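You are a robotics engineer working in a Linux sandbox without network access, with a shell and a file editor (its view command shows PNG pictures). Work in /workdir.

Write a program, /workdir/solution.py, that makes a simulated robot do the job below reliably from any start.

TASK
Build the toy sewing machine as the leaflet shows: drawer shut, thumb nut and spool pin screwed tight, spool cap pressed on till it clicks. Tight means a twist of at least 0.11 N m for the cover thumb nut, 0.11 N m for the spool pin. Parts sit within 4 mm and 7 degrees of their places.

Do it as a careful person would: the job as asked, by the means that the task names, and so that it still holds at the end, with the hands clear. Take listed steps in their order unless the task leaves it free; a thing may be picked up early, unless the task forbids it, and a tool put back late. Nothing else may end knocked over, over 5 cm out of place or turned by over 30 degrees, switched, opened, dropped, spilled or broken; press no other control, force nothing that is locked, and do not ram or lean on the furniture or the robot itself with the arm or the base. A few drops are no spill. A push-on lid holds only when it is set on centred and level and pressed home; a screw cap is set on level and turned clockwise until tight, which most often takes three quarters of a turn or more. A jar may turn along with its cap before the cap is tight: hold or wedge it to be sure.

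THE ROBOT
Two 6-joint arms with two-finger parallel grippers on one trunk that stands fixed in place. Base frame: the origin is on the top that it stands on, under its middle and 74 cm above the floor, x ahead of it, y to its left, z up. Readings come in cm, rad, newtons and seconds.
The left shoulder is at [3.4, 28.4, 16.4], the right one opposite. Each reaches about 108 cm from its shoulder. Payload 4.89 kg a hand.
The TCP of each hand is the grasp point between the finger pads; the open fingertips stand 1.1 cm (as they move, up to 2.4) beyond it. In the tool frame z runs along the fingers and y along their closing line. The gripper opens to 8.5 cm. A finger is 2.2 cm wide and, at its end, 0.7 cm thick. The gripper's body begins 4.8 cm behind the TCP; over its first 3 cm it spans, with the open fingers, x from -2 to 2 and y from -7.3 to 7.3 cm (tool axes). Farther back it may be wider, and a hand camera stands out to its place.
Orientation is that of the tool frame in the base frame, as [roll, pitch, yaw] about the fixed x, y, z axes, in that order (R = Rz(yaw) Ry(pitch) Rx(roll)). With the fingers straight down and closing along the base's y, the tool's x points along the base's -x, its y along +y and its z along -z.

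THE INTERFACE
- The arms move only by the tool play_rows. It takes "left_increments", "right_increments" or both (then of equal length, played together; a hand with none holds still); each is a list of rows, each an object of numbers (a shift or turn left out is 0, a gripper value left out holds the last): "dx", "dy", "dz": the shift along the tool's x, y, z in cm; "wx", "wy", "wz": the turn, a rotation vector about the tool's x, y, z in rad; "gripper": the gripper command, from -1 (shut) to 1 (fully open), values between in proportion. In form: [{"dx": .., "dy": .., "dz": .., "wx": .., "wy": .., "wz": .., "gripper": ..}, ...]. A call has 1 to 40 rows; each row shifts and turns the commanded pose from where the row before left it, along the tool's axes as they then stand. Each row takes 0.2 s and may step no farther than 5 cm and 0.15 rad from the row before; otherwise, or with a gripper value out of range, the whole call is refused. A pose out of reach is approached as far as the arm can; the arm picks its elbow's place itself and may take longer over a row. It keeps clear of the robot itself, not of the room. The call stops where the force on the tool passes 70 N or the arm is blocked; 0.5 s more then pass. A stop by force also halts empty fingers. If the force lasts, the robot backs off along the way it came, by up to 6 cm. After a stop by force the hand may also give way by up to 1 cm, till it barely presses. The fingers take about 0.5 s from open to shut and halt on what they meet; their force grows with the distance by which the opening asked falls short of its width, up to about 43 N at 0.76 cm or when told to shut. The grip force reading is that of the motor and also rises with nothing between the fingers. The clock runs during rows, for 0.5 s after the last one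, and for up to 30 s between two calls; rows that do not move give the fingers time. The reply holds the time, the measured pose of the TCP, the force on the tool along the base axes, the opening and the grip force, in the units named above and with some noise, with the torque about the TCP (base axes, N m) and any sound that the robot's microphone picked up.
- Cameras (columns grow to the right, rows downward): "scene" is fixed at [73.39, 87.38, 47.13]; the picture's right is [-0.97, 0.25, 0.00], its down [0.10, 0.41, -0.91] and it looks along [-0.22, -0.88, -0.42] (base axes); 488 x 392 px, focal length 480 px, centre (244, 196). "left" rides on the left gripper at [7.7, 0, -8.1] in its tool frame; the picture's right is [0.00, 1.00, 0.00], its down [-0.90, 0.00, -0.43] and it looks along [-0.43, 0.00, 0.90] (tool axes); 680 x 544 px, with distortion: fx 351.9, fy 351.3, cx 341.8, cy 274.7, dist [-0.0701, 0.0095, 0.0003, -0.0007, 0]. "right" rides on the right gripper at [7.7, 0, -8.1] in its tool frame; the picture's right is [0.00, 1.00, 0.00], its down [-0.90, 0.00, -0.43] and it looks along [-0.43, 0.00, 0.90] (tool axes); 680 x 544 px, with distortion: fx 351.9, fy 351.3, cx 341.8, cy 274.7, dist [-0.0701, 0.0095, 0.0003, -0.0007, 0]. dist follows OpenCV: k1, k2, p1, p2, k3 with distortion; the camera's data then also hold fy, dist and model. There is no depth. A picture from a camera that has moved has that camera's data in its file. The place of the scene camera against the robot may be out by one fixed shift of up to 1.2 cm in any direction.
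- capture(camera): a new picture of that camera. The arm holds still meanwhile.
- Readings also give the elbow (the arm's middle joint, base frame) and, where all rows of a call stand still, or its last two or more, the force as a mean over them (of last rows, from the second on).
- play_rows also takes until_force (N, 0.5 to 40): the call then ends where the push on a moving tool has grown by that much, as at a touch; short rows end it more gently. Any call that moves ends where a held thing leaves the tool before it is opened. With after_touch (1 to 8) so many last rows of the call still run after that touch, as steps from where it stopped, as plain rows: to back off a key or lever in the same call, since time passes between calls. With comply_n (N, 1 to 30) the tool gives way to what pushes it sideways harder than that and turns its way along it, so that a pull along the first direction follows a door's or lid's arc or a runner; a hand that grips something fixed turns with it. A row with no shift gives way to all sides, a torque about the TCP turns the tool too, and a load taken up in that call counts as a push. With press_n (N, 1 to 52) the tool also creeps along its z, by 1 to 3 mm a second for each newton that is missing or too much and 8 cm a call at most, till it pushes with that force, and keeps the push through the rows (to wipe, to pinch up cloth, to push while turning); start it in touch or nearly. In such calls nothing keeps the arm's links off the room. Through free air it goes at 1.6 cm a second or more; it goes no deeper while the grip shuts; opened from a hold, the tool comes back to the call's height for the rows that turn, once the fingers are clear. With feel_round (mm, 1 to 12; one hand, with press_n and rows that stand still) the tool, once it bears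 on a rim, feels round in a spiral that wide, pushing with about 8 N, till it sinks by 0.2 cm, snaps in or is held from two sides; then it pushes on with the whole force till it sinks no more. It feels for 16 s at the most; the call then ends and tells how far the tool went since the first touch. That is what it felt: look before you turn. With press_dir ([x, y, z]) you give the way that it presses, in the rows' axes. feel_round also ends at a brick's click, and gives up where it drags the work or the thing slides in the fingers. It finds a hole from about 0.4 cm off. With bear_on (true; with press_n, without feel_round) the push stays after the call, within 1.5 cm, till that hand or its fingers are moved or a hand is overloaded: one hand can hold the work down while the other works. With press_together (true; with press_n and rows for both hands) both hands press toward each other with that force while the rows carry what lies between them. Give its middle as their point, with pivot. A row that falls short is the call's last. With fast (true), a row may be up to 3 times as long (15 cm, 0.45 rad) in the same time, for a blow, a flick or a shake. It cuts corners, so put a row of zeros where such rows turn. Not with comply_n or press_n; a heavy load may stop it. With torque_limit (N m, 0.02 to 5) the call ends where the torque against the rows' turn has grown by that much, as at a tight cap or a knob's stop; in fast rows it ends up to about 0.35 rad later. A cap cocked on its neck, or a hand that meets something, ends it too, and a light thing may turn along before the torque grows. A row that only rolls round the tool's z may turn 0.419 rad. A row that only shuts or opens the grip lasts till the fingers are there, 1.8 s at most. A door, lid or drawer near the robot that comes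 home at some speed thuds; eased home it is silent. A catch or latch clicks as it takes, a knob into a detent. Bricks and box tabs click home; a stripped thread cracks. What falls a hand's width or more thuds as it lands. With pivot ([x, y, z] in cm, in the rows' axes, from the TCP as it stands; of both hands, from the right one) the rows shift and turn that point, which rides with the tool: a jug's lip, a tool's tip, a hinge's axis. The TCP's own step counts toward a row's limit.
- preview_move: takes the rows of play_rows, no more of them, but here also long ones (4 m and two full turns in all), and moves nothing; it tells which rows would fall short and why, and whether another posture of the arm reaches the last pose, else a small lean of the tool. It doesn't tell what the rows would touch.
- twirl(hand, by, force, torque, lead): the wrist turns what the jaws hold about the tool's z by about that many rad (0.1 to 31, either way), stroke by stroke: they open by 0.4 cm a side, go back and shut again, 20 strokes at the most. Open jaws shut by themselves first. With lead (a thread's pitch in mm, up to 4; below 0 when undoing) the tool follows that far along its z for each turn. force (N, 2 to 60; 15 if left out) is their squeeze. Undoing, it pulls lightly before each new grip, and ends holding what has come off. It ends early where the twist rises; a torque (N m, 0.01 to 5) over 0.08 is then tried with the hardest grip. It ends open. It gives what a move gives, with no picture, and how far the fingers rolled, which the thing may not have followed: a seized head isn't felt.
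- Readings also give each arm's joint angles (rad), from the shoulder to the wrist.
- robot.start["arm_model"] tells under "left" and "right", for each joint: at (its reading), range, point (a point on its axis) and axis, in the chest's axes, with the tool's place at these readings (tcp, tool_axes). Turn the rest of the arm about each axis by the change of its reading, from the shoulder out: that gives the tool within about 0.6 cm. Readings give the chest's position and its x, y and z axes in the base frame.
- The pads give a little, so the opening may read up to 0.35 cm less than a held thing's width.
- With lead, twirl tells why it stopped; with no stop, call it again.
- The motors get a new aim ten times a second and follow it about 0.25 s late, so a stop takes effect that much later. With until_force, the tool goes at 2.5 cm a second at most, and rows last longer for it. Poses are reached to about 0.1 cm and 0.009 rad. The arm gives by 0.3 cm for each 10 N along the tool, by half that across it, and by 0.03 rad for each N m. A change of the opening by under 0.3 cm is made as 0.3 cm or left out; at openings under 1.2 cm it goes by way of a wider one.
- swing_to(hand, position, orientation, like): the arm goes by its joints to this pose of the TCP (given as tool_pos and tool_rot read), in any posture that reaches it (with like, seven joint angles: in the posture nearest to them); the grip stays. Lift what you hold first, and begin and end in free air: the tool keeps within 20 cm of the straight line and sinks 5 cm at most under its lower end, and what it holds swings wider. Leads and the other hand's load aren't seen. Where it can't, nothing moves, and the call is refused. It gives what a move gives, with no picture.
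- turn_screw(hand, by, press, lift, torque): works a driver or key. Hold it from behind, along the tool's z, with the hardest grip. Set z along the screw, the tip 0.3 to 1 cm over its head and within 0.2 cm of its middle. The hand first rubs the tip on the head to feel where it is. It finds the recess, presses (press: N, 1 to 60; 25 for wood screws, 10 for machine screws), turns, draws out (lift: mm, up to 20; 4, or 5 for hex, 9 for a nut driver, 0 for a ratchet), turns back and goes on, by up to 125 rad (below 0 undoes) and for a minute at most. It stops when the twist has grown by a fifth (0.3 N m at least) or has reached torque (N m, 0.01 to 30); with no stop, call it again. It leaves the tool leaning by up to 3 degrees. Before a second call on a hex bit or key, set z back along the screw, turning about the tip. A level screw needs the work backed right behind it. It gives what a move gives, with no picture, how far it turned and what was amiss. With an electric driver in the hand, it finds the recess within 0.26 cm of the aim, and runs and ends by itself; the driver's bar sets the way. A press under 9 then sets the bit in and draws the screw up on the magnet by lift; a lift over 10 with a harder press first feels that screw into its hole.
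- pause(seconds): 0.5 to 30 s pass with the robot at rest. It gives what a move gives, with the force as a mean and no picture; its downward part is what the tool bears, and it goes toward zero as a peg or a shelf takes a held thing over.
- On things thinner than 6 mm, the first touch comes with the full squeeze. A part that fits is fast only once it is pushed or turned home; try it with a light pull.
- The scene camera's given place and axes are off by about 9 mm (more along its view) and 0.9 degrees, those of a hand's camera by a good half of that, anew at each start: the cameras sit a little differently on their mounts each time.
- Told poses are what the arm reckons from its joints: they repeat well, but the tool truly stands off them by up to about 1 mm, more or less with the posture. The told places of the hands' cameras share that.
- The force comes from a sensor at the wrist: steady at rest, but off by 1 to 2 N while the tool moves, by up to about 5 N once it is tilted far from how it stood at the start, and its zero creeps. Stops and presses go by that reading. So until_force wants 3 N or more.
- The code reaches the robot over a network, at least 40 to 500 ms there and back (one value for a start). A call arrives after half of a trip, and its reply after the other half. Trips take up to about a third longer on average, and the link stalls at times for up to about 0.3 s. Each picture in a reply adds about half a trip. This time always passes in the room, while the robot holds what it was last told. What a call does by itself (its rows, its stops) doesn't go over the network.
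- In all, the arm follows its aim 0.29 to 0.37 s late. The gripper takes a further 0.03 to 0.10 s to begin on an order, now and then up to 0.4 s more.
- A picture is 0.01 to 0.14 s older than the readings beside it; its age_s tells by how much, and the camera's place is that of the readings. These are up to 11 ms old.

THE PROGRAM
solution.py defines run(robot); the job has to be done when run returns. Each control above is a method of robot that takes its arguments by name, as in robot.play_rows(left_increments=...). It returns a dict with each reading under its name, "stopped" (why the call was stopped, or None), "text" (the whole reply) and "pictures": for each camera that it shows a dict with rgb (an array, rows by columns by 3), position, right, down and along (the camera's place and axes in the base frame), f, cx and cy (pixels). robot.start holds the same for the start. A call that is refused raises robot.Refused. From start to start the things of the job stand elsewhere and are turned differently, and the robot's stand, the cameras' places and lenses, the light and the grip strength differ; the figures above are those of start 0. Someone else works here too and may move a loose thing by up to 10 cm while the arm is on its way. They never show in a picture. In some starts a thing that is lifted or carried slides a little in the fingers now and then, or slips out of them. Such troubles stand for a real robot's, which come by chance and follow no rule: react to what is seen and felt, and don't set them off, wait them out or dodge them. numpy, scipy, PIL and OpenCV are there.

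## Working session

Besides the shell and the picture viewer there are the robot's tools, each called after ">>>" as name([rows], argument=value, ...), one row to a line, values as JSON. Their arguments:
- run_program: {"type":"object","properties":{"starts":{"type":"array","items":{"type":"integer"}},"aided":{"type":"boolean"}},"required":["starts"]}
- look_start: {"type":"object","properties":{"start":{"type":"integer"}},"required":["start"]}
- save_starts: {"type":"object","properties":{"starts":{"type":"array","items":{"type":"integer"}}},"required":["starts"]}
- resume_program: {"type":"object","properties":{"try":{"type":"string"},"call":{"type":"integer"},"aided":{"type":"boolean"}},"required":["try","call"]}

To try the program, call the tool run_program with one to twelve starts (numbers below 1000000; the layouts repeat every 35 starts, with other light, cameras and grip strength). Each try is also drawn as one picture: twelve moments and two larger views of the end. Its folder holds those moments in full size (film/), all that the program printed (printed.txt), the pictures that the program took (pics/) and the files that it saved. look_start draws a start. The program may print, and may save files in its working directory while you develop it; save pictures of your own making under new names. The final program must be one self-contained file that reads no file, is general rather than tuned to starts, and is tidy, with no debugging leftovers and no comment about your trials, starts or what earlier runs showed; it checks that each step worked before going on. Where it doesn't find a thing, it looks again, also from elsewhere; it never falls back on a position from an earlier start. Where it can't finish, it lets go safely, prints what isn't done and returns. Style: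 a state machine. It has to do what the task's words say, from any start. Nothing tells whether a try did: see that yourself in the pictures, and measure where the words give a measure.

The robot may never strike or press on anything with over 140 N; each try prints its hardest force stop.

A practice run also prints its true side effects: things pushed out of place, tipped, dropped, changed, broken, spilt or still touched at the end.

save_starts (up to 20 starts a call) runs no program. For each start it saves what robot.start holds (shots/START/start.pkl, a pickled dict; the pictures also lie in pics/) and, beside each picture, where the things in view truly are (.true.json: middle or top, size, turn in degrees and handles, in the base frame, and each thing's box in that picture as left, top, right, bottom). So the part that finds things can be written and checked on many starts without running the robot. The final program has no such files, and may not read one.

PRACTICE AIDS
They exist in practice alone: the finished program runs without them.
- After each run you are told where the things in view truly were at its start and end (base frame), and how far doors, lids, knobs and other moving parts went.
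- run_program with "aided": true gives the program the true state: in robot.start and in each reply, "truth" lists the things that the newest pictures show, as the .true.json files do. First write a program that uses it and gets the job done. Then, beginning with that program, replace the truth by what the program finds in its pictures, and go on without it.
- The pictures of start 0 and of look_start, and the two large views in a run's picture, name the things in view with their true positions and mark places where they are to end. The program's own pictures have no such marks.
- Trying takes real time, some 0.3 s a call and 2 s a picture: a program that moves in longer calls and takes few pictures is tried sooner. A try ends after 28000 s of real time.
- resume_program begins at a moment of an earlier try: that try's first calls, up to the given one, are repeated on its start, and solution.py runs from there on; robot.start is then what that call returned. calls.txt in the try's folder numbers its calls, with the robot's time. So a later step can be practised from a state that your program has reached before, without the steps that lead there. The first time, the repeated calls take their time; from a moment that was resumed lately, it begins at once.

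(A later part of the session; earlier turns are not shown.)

```bash
cd /workdir; cat runs/012_start2/notes.txt; echo ------; cat runs/012_start23/notes.txt; wc -l dev/src/*
```

```text
[0 1s] ==  survey
[34 33s] missing set()
[51 38s] mounts [ 0.068  0.592 -0.612  0.001  0.     0.006] [-0.245 -0.439 -0.933 -0.001  0.004  0.   ] [45.463  5.027  0.996]
[51 38s] ==  next_part
[51 38s] == bobbin locate
[55 40s] look: no clear way for the right hand
[57 40s] located 0.451 (array(0.041), np.float64(0.05436513514530207)) [35.556 15.745  2.287] tilt 179.047
[57 40s] == bobbin choose_grip
[57 41s] plan right True 2.053 1.074 2.040 4.040 [-0.164 -0.986  0.004  0.015 -0.007 -1.   ] [-0.266 -0.964  0.    -0.     0.    -1.   ]
[57 41s] == bobbin pick
[60 41s] before pick [0.647] [92.] 4.000
[63 41s] gripped 2.000 [ 0.8  -0.3   0.75] 30.400 [-0.036 -0.044 -0.009  0.002  0.002  0.001]
[63 41s] == bobbin lift
[64 41s] == bobbin carry
[65 42s] == bobbin align
[71 42s] machine 0.534 [ 0.001  0.028 -0.001]
[71 42s] held [0.512 0.527 0.523] [array([-1.944, -8.241, 10.787]), array([ 7.047, 21.358, 13.297]), array([ 3.7  , 13.981, 16.499])]
[71 43s] aligned: in tool [-0.009 -0.008  0.029  0.007  0.003 -0.   ] sd [0.03  0.029 0.015 0.015 0.022 0.1  ] trims [0.02  0.004 0.007] [-0.018  0.014 -0.018] [-0.002 -0.018 -0.021]
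[71 43s] == bobbin insert
[72 43s] advance 1.800 [1.778 0.016 0.004] [ 0.44 -0.53  0.22]
[73 43s] advance 1.400 [1.398 0.029 0.004] [ 0.16 -0.72  0.37]
[74 43s] advance 0.500 [0.498 0.003 0.003] [-0.06 -0.59  0.04]
[75 43s] advance 0 [0.108 0.012 0.004] [ 0.06 -0.04  2.13]
[75 43s] == bobbin release
[77 43s] == bobbin check
[81 43s] machine 0.609 [ 0.009 -0.021 -0.001]
[81 43s] check [0.48  0.477 0.486 0.482] 0.018 0.063 0.044
[81 43s] == bobbin next_part
[81 43s] == drawer locate
[87 44s] located 0.441 (array(0.048), np.float64(0.020450843881448535)) [ 62.418 -34.244   1.018] tilt 89.921
[87 44s] == drawer choose_grip
[87 45s] plan right True 1.815 0.990 1.400 3.400 [ 0.177 -0.984  0.001 -0.007 -0.003 -1.   ] [ 1.    -0.001 -0.    -0.     0.    -1.   ]
[87 45s] == drawer pick
[90 45s] before pick [0.612] [120.] 3.400
[93 45s] gripped 1.360 [ 0.08 -0.49  0.68] 30.300 [-0.015 -0.036  0.016 -0.001 -0.004 -0.002]
[93 45s] == drawer lift
[94 45s] == drawer carry
[95 46s] == drawer align
[98 47s] look: no clear way for the left hand
[98 47s] look: no clear way for the left hand
[98 48s] look: no clear way for the left hand
[102 49s] machine 0.532 [-0.034 -0.011 -0.   ]
[102 49s] held [0.486 0.49  0.485] [array([11.917,  0.262, 10.003]), array([-9.491, 17.64 , 19.127]), array([-16.371,  -8.804,  18.112])]
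[102 49s] aligned: in tool [-0.103  0.053  0.043 -0.006 -0.009  0.005] sd [0.031 0.029 0.022 0.007 0.004 0.005] trims [ 0.008  0.005 -0.013] [-0.015  0.    -0.015] [ 0.007 -0.005 -0.001]
[102 49s] == drawer insert
[103 49s] advance 6.550 [6.552 0.018 0.002] [ 0.22 -0.95  0.21]
[104 49s] advance 6.150 [6.102 0.085 0.002] [ 0.67 -0.48 -0.07]
[105 49s] advance 5.250 [5.496 0.182 0.004] [ 4.87 -0.73  0.5 ]
[106 49s] advance 1.100 [0.946 0.051 0.004] [ 0.81 -0.52  0.23]
[107 49s] advance 0 [0.056 0.051 0.008] [ 3.08 -0.38  3.22]
[107 49s] == drawer release
[109 49s] == drawer check
[110 50s] look: no clear way for the left hand
[110 51s] look: no clear way for the left hand
[110 51s] look: no clear way for the left hand
[110 52s] look: no clear way for the left hand
[110 52s] look: no clear way for the left hand
[110 53s] look: no clear way for the left hand
[110 54s] look: no clear way for the left hand
[110 54s] look: no clear way for the left hand
[110 55s] machine 0.457 [-1.544 -0.01   0.001]
[110 55s] check [0.456 0.095 0.47  0.078] 1.597 0.138 0.039
[110 55s] TROUBLE it is not in its seat
[110 55s] == drawer recover
[112 55s] == drawer locate
[112 55s] look: no clear way for the left hand
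[118 57s] located 0.353 (array(0.131), np.float64(0.047846430684794355)) [51.585  5.522  1.686] tilt 88.854
[118 57s] == drawer choose_grip
[118 57s] plan right True 2.002 1.072 1.400 3.400 [ 1.     0.012  0.02   0.02   0.01  -1.   ] [ 1. -0. -0. -0.  0. -1.]
[118 57s] == drawer pick
[123 57s] before pick [0.485] [70.] 3.400
[126 57s] gripped 1.360 [ 0.48 -0.47  0.27] 31.000 [-0.036  0.044  0.032 -0.004 -0.003 -0.005]
[126 57s] == drawer lift
[127 57s] == drawer carry
[128 57s] == drawer align
[131 58s] look: no clear way for the left hand
[135 59s] machine 0.538 [ 0.032  0.024 -0.008]
[135 59s] held [0.442 0.467 0.467] [array([11.941,  0.313, 10.428]), array([-9.551, 17.365, 19.102]), array([-16.24 ,  -9.291,  17.929])]
[135 60s] aligned: in tool [ 0.008  0.07  -0.041 -0.028  0.009 -0.001] sd [0.031 0.029 0.021 0.007 0.006 0.006] trims [ 0.006 -0.005 -0.002] [-0.028  0.003 -0.012] [ 0.022  0.003 -0.015]
[135 60s] == drawer insert
[136 60s] advance 6.550 [6.568 0.043 0.006] [ 0.73 -0.35 -0.23]
[137 60s] advance 6.150 [6.138 0.035 0.006] [ 0.8  -0.05 -0.69]
[138 60s] advance 5.250 [5.339 0.066 0.006] [ 4.41 -0.51  0.76]
[139 60s] advance 1.100 [1.038 0.108 0.007] [ 3.5  -1.05  1.94]
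[140 60s] advance 0 [-0.102  0.118  0.006] [ 3.62 -0.76  3.32]
[140 60s] == drawer release
[142 60s] == drawer check
[143 60s] look: no clear way for the left hand
[143 61s] look: no clear way for the left hand
[143 62s] look: no clear way for the left hand
[143 62s] look: no clear way for the left hand
[143 63s] look: no clear way for the left hand
[143 63s] look: no clear way for the left hand
[143 64s] look: no clear way for the left hand
[143 65s] look: no clear way for the left hand
[143 65s] machine 0.446 [-1.051 -0.005 -0.002]
[143 65s] check [0.374 0.162 0.367 0.11 ] 0.730 0.147 0.029
[143 65s] TROUBLE it is not in its seat
[143 65s] == drawer recover------
[0 1s] ==  survey
[34 74s] missing set()
[52 79s] mounts [-0.096  0.347 -1.282  0.01   0.001  0.014] [-0.21   0.257  0.522 -0.001  0.001 -0.013] [45.457 -5.054  0.996]
[52 79s] ==  next_part
[52 79s] == bobbin locate
[58 81s] located 0.483 (array(0.103), np.float64(0.06527152456710596)) [38.196 10.358  1.034] tilt 0.419
[58 81s] == bobbin choose_grip
[58 82s] plan right True 2.288 1.074 2.040 4.040 [-0.411 -0.911  0.004 -0.007 -0.001 -1.   ] [-0.286 -0.958  0.    -0.    -0.    -1.   ]
[58 82s] == bobbin pick
[61 82s] before pick [0.724] [92.] 4.070
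[64 82s] gripped 2.000 [0.01 0.38 0.64] 43.700 [-0.023 -0.012  0.024  0.002  0.001  0.002]
[64 82s] == bobbin lift
[65 82s] == bobbin carry
[66 83s] == bobbin align
[72 83s] machine 0.548 [0.022 0.002 0.   ]
[72 84s] held [0.483 0.475 0.484] [array([-1.807, -6.945,  9.795]), array([ 7.208, 21.678, 13.728]), array([ 3.831, 13.821, 16.992])]
[72 84s] aligned: in tool [-0.011  0.002 -0.015  0.007 -0.005 -0.   ] sd [0.029 0.028 0.015 0.016 0.022 0.1  ] trims [-0.008 -0.027  0.022] [ 0.008  0.026 -0.027] [0.001 0.002 0.021]
[72 84s] == bobbin insert
[73 84s] advance 1.800 [1.776 0.03  0.004] [0.18 0.47 0.25]
[74 84s] advance 1.400 [1.416 0.068 0.005] [0.15 0.47 0.22]
[75 84s] advance 0.500 [0.526 0.058 0.   ] [-2.01  1.28  0.98]
[76 84s] advance 0 [0.036 0.061 0.003] [-0.69 -0.09  2.73]
[76 84s] == bobbin release
[78 84s] == bobbin check
[81 84s] machine 0.566 [ 0.014  0.03  -0.001]
[81 84s] check [0.469 0.467 0.466 0.47 ] 0.041 0.067 0.028
[81 84s] == bobbin next_part
[81 84s] == drawer locate
[87 86s] located 0.412 (array(0.106), np.float64(0.050679450307549716)) [ 64.628 -40.081   0.675] tilt 96.373
[87 86s] == drawer choose_grip
[87 87s] plan right True 2.668 1.170 1.400 2.200 [ 0.403  0.908 -0.111 -0.299  0.016 -0.954] [ 1.    -0.001 -0.    -0.    -0.    -1.   ]
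[87 87s] == drawer pick
[90 87s] before pick [0.531] [78.] 2.180
[93 87s] gripped 1.410 [0.69 0.27 0.34] 43.800 [0.046 0.001 0.064 0.001 0.    0.001]
[93 87s] == drawer lift
[94 87s] == drawer carry
[97 88s] == drawer align
[100 89s] look: no clear way for the left hand
[100 90s] look: no clear way for the left hand
[103 90s] machine 0.543 [-0.046 -0.026  0.001]
[103 90s] held [0.551 0.551 0.555] [array([10.676,  0.284,  9.622]), array([-1.44 , 15.46 , 16.088]), array([-4.685, 22.299, 10.42 ])]
[103 90s] aligned: in tool [-0.019  0.047  0.028 -0.004 -0.013 -0.007] sd [0.029 0.03  0.02  0.004 0.004 0.005] trims [ 0.006 -0.    -0.009] [ 0.003 -0.004  0.012] [-0.009  0.005 -0.008]
[103 90s] == drawer insert
[104 90s] advance 6.550 [6.589 0.077 0.006] [0.17 0.32 0.24]
[105 90s] advance 6.150 [6.129 0.04  0.006] [ 0.22  0.08 -0.09]
[106 90s]   >> play_rows {'until_force': 6} stopped in row 9 (right hand): the force on the tool changed by as much as was asked; the commanded pose now lies on the row's line, as far along as the tool got F [0.6, 0.5, 0.1] gap 1.410
[106 90s] advance 5.250 [5.569 0.047 0.004] [0.6 0.5 0.1]
[107 90s]   >> play_rows {'press_n': 8, 'feel_round': 3, 'press_dir': [-0.9998785819432625, 0.009781077197312284, -0.012130618285513525]} the right tool went since the first touch: [-7.3, -0.02, 0.04] F [4.6, 0.2, 1.0] gap 1.410
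[107 90s] felt [-1.981  0.009  0.021] [1.59 0.33 0.47]
[107 90s] == drawer release
[109 90s] == drawer check
[112 92s] machine 0.161 [-1.662  0.003 -0.009]
[112 92s] check [0.    0.06  0.    0.053] 0.120 0.469 0.059
[112 92s] TROUBLE it is not in its seat
[112 92s] == drawer recover
[114 92s] == drawer locate
[121 93s] located 0.023 (array(0.402), np.float64(0.13655174625049316)) [51.413 -4.023  1.835] tilt 82.900
[121 93s] == drawer search
[162 131s] == drawer locate   305 dev/src/10_geometry.py
   221 dev/src/20_kit.py
   220 dev/src/30_vision.py
   182 dev/src/40_hand.py
   169 dev/src/45_colour.py
   220 dev/src/50_find.py
   185 dev/src/60_room.py
   174 dev/src/70_grips.py
   348 dev/src/80_job.py
  2024 total
```

```bash
cd /workdir; cat dev/src/80_job.py
```

```text
# -------------------------------------------------------------------- the job

class Job:
    """The state machine.  Each state is a method that returns the next one."""

    SURVEY = [(52, 31, 30, -1.57), (46, 6, 30, -0.5), (42, 31, 30, 0.3), (50, 31, 30, 1.57),
              (62, 29, 30, 2.6), (60, 7, 30, 2.55), (47, 26, 33, 2.9, -0.3)]
    MOST_TRIES = 10

    def __init__(self, robot):
        self.rig = Rig(robot)
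        self.room = Room(self.rig)
        self.bodies = self.room.bodies
        self.seated = []
        self.part = self.plan = None
        self.views, self.failed, self.tries = [], [], 0

    def run(self, state=None):
        state = state or self.survey
        while state:
            dbg_state(self, state)
            try:
                state = state()
            except (Trouble, self.rig.robot.Refused) as trouble:
                print(f'{self.part.name if self.part else "survey"}: {trouble}')
                dbg('TROUBLE', trouble)
                self.tries += 1
                state = self.recover if self.tries < self.MOST_TRIES else self.finish

    # ---- helpers

    @property
    def body(self):
        return self.bodies[self.part.name]

    @property
    def machine(self):
        return [self.bodies[name] for name in ('base', *self.seated)]

    @property
    def way(self):
        return self.bodies['base'].pose[:3, :3] @ self.part.way

    @property
    def others(self):
        return self.room.without(self.part.name)

    def seat(self):
        """Where the part belongs, as its host now stands."""
        frame = self.bodies[self.part.host].pose
        if self.part.host in PARTS:
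            frame = frame @ inv(PARTS[self.part.host].seat)
        return self.part.nearest(frame @ self.part.seat, self.body.pose)

    def offset(self):
        """How far the part stands out from its seat, how far aside, and how far it is turned."""
        self.room.without()
        seat = self.seat()
        miss = self.body.centre - Body(self.part.shape, seat).centre
        return miss @ self.way, norm(np.cross(miss, self.way)), self.part.apart(seat, self.body.pose)[1]

    def tool_for(self, frame, above=0.0):
        """The tool's pose that puts the held part at a pose, or so far short of it."""
        return shifted(frame, above * self.way) @ inv(self.room.loads[self.plan.hand][1])

    def holds(self):
        return abs(self.rig.gap(self.plan.hand) - self.plan.grip.width + 0.1) < 0.4

    def overview(self):
        views = []
        for hand in HANDS:
            self.rig.grip(hand, OPEN)
            self.room.park(hand)
        for hand in HANDS:
            for place in self.SURVEY:
                try:
                    self.room.go(hand, stance(hand, *place), still=0)
                except Trouble:
                    continue
                views.append(self.rig.look(hand))
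            self.room.park(hand)
        return views

    def study(self, body, count, views=()):
        """Close views of a body from several sides."""
        views, near = list(views), 11 + body.shape.reach / 2
        for _ in range(count):
            views += self.room.look(thinned(body.skin, body.shape.reach / 3), views, away=(near, near + 8))
        return views

    def track_machine(self, views):
        """Follow the base, which is loose, with all that is on it."""
        base, others = self.bodies['base'], self.room.without('base')
        poses, support, _ = refine(BASE, base.pose[None], views, others, give=LEVEL)
        if support[0] < 0.45:
            tries = nudged(base.pose, grid([0, -1, 1], [0, -1, 1], [0], [0], [0], [0, -0.1, 0.1]))
            poses, support, _ = refine(BASE, tries, views, others, (24, 16, 10, 6, 4, 3, 2), LEVEL)
        dbg('machine', support.max(), twist_between(base.pose, poses[np.argmax(support)])[[0, 1, 5]])
        if support.max() > 0.3:
            move = poses[np.argmax(support)] @ inv(base.pose)
            for body in self.machine:
                body.pose = move @ body.pose

    # ---- states: finding

    def survey(self):
        """Find the mat, the base and the parts, and set the cameras right."""
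        views, mounts = self.overview(), list(self.rig.mounts.values())
        mat, base = find_mat_and_base(views, mounts)
        if edge_support(BASE, base.pose[None], views)[0][0] < 0.3:
            raise Trouble('the base is not to be seen')
        self.bodies.update(mat=mat, base=base, holders=Body(HOLDERS, mat.pose), leaflet=find_leaflet(views, mat)[0])
        clutter = find_clutter(views, mat, [self.bodies['leaflet']])
        if clutter:
            self.bodies['clutter'] = clutter
        search = Search(views, list(PARTS), self.bodies)
        for part in PARTS.values():
            if part.home is not None:
                search.consider(part.name, (mat.pose @ part.home)[None], rivals=False, reach=0.3)
        self.bodies.update(search.scan(*mat.pose[:3, 3] + [[-33, -53, 0.3], [25, 53, 13]], (2, 4, 8)))
        dbg('missing', set(PARTS) - set(self.bodies))
        for hand in HANDS:
            close = []
            for _ in range(4):
                close += self.room.look(thinned(base.skin, 2.5), close, [hand], (16, 24))
            views += close
        adjust([([mat, self.bodies['holders']], LEVEL), ([base], LEVEL)], views,
               self.room.without('mat', 'holders', 'base'), (5, 4, 3, 2, 2), mounts)
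        dbg('mounts', *mounts, base.pose[:3, 3])
        return self.next_part

    def next_part(self):
        self.part = next((part for name, part in PARTS.items() if name not in self.seated), None)
        self.plan, self.failed, self.tries = None, [], 0
        return self.locate if self.part else self.finish

    def locate(self):
        """Look closely at the part where it was last seen."""
        if self.part.name not in self.bodies:
            return self.search
        self.views = self.study(self.body, 3)
        if not self.views:
            raise Trouble('no view of it')
        frame, score = best_fit(self.part, self.body.pose[None], self.views, self.others, reach=0.35)
        dbg('located', score, self.part.apart(frame, self.body.pose), frame[:3, 3], 'tilt', np.degrees(np.arccos(min(1, frame[2, 2]))))
        if score < 0.2:
            return self.search
        self.body.pose = frame
        return self.choose_grip

    def search(self):
        """The part has moved: look round its last place, then all over the table."""
        self.tries += 1
        if self.tries >= self.MOST_TRIES:
            return self.finish
        found, names = {}, [self.part.name]
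        if self.part.name in self.bodies:
            place, views = self.body.centre * [1, 1, 0], []
            for _ in range(4):
                views += self.room.look(place + 10 * ring(8) + 2 * EZ, views, away=(28, 36), rise=(0.95, 1.3))
            found = Search(views, names, self.bodies).scan(place + [-15, -15, 0.3], place + [15, 15, 20], (3, 6))
        if not found:
            corners = self.bodies['mat'].pose[:3, 3] + [[-33, -60, 0.3], [25, 60, 13]]
            found = Search(self.overview(), names, self.bodies).scan(*corners, (4, 8, 16))
        self.bodies.pop(self.part.name, None)
        self.bodies.update(found)
        return self.locate

    # ---- states: moving a part

    def choose_grip(self):
        self.plan = plan = Planner(self.room, self.part, self.seated, self.failed).plan(self.seat())
        if not self.plan:
            raise Trouble('no way to grip it')
        dbg('plan', plan.hand, plan.final, plan.cost, plan.grip.cost, plan.grip.width, plan.opening, *[(f @ plan.grip.tool)[:3, [0, 2]].T.ravel() for f in (plan.start, plan.end)])
        return self.pick

    def pick(self):
        rig, plan, hand = self.rig, self.plan, self.plan.hand
        self.failed.append(plan)
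        rig.grip(hand, plan.opening)
        self.room.go(hand, backed(plan.start @ plan.grip.tool, STANDOFF))
        view = rig.look(hand)
        support, seen = edge_support(self.part.shape, plan.start[None], [view], self.others, blur=2.5)
        dbg('before pick', support, seen, rig.gap(hand))
        if support[0] < 0.2 and seen[0] > 25:
            raise Trouble('it has moved')
        rig.slide(hand, backed(plan.start @ plan.grip.tool, 0.5), 0.3, still=0, until_force=8)
        if rig.reading['stopped'] or rig.slide(hand, plan.start @ plan.grip.tool, 0.2, until_force=8):
            raise Trouble('the fingers met something')
        before = inv(rig.tool(hand)) @ plan.start
        rig.grip(hand, 0)
        dbg('gripped', rig.gap(hand), rig.force(hand), rig.reading[f'{hand}_grasp_force'], twist_between(inv(plan.grip.tool), before))
        if not self.holds():
            raise Trouble('it is not between the fingers')
        meant = inv(plan.grip.tool)
        self.room.loads[hand] = self.part.name, nudged(meant, twist_between(meant, before) * [1, 0, 1, 0, 1, 0])
        return self.lift

    def lift(self):
        """Raise the part, or draw it out if it is stuck in or on something."""
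        hand, others, skin = self.plan.hand, self.others, self.body.skin[::2]
        sunk = np.min([body.distance(skin, 1) for body in others], 0) < -0.25
        out = self.body.pose[:3, 2] if sunk.mean() > 0.03 and self.part.depth > 1 and self.part.shape.lo[2] == -self.part.depth else EZ
        lengths = spread(2.5, 15, 0.5)
        room = self.room.clearance(skin + lengths[:, None, None] * out, 0, others)
        end = shifted(self.rig.tool(hand), out * lengths[np.argmax(room > min(0.9, room.max() - 0.01))])
        if self.rig.slide(hand, end, 0.6, still=0) or not self.holds():
            raise Trouble('it slipped as it was lifted')
        return self.carry

    def carry(self):
        plan = self.plan
        if plan.final:
            self.room.go(plan.hand, self.tool_for(plan.end, self.part.depth + HOVER))
        else:
            self.room.go(plan.hand, self.tool_for(shifted(plan.end, HOVER * EZ)))
        if not self.holds():
            raise Trouble('it slipped on the way')
        return self.align

    def align(self):
        """See from two sides how the part sits in the fingers and where its seat is."""
        plan, part, hand = self.plan, self.part, self.plan.hand
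        others, views = self.others, [self.rig.look(hand)]
        points = thinned(self.body.skin, 1.0)
        near = np.min([body.distance(points, 9) for body in (self.machine if plan.final else others)], 0)
        for _ in range(2 if plan.final else 1):
            views += self.room.look(points[near < near.min() + 3], views, [other(hand)], (13, 26), (0.15, 0.9), False)
        views[0] = self.rig.look(hand)
        self.room.without()
        if plan.final:
            self.track_machine(views)
        expected = self.body.pose
        guesses = np.array([expected, *[hunt(part.shape, expected[None], views, others, r)[0] for r in (0.2, 0.5)]])
        poses, support, _ = refine(part.shape, guesses, views, others, (5, 4, 3, 2))
        dbg('held', support, [v.pose[:3, 3] - self.body.centre for v in views])
        if support.max() < 0.2 or not self.holds():
            raise Trouble('it is not to be seen in the fingers')
        self.body.pose = part.nearest(poses[np.argmax(support + [0.03, 0, 0])], expected)
        groups = [([self.body], (0.2, 0.2, 0.2, 0.1, 0.1, 0.1))]
        if plan.final:
            host = self.bodies[part.host]
            groups.append(([b for b in self.machine if b is not host or part.host == 'base'], LEVEL))
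            if part.host != 'base':
                groups.append(([host], (0.1, 0.1, 0.1, 0.03, 0.03, 0.03)))
        moved = [body for bodies, _ in groups for body in bodies]
        sd = adjust(groups, views, [body for body in others if body not in moved], (5, 4, 3, 2, 2))
        tool = inv(self.rig.tool(hand))
        dbg('aligned: in tool', twist_between(tool @ expected, tool @ self.body.pose), 'sd', sd[0], 'trims', *[v.trim[:3] for v in views])
        self.room.loads[hand] = part.name, inv(self.rig.tool(hand)) @ self.body.pose
        return self.insert if plan.final else self.set_down

    def set_down(self):
        hand = self.plan.hand
        self.rig.slide(hand, self.tool_for(shifted(self.plan.end, 0.4 * EZ)), 0.3)
        self.rig.slide(hand, self.tool_for(self.plan.end), 0.1, until_force=5)
        self.let_go()
        return self.locate

    def advance(self, above, step, force=6):
        """Lead the part along the way to its seat until it is so far short of it, or meets something."""
        self.room.without()
        stopped = self.rig.slide(self.plan.hand, self.tool_for(self.seat(), above), step, until_force=force)
        dbg('advance', above, np.array(self.offset()), self.rig.force(self.plan.hand))
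        if not self.holds():
            raise Trouble('it slipped at its seat')
        return not stopped or self.offset()[0] < above + 0.2

    def insert(self):
        part, hand = self.part, self.plan.hand
        self.advance(part.depth + 0.7, 0.3)
        self.advance(part.depth + 0.3, 0.15)
        for above, step in ((max(part.depth - 0.6, 0), 0.1), (1.1, 0.35), (0, 0.12)):
            if self.offset()[0] > above + 0.1 and not self.advance(above, step):
                press = -self.way @ self.rig.tool(hand)[:3, :3]
                self.rig.follow(hand, [], still=3, press_n=8, feel_round=3, press_dir=list(map(float, press)))
                dbg('felt', np.array(self.offset()), self.rig.force(hand))
                if part.finish in ('screw', 'click'):
                    break
        return {'screw': self.screw, 'click': self.press}.get(part.finish, self.release)

    def screw(self):
        hand = self.plan.hand
        self.room.park(other(hand))
        for _ in range(4):
            self.rig.call('twirl', hand=hand, by=25, force=25, torque=0.16, lead=2)
            dbg('twirled', np.array(self.offset()), self.rig.force(hand))
            if self.rig.reading['stopped']:
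                break
        return self.release

    def press(self):
        hand = self.plan.hand
        self.rig.follow(hand, [], still=15, press_n=30)
        dbg('pressed', np.array(self.offset()), self.rig.force(hand))
        return self.release

    def let_go(self):
        hand = self.plan.hand
        self.room.without()
        self.room.loads.pop(hand, None)
        self.rig.grip(hand, self.plan.grip.width + LET_GO)
        self.rig.slide(hand, backed(self.rig.tool(hand), STANDOFF), 0.8)

    def release(self):
        self.let_go()
        return self.check

    def check(self):
        views = [self.rig.look(self.plan.hand)]
        views += self.room.look(thinned(self.body.skin, 1.0), views, [self.plan.hand], rise=(0.4, 1.0))
        self.track_machine(views)
        poses = np.array([self.body.pose, self.seat()])
        poses = np.vstack([poses, hunt(self.part.shape, poses, views, self.others, 0.3)])
        poses, support, _ = refine(self.part.shape, poses, views, self.others)
        self.body.pose = poses[np.argmax(support)]
        out, aside, turned = self.offset()
        dbg('check', support, out, aside, turned)
        if support.max() < 0.2 or np.hypot(out, aside) > 0.33 or turned > 0.11:
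            raise Trouble('it is not in its seat')
        self.seated.append(self.part.name)
        return self.next_part

    # ---- states: trouble and the end

    def recover(self):
        if not self.part:
            return self.survey
        if self.room.loads and self.holds():
            return self.lift
        if self.plan:
            self.let_go()
        self.plan = None
        return self.locate

    def finish(self):
        for hand in HANDS:
            try:
                self.room.park(hand)
            except Trouble:
                pass
        missing = [name for name in PARTS if name not in self.seated]
        print('Not done: ' + ', '.join(missing) if missing else 'The sewing machine is built.')


def run(robot):
    Job(robot).run()
```

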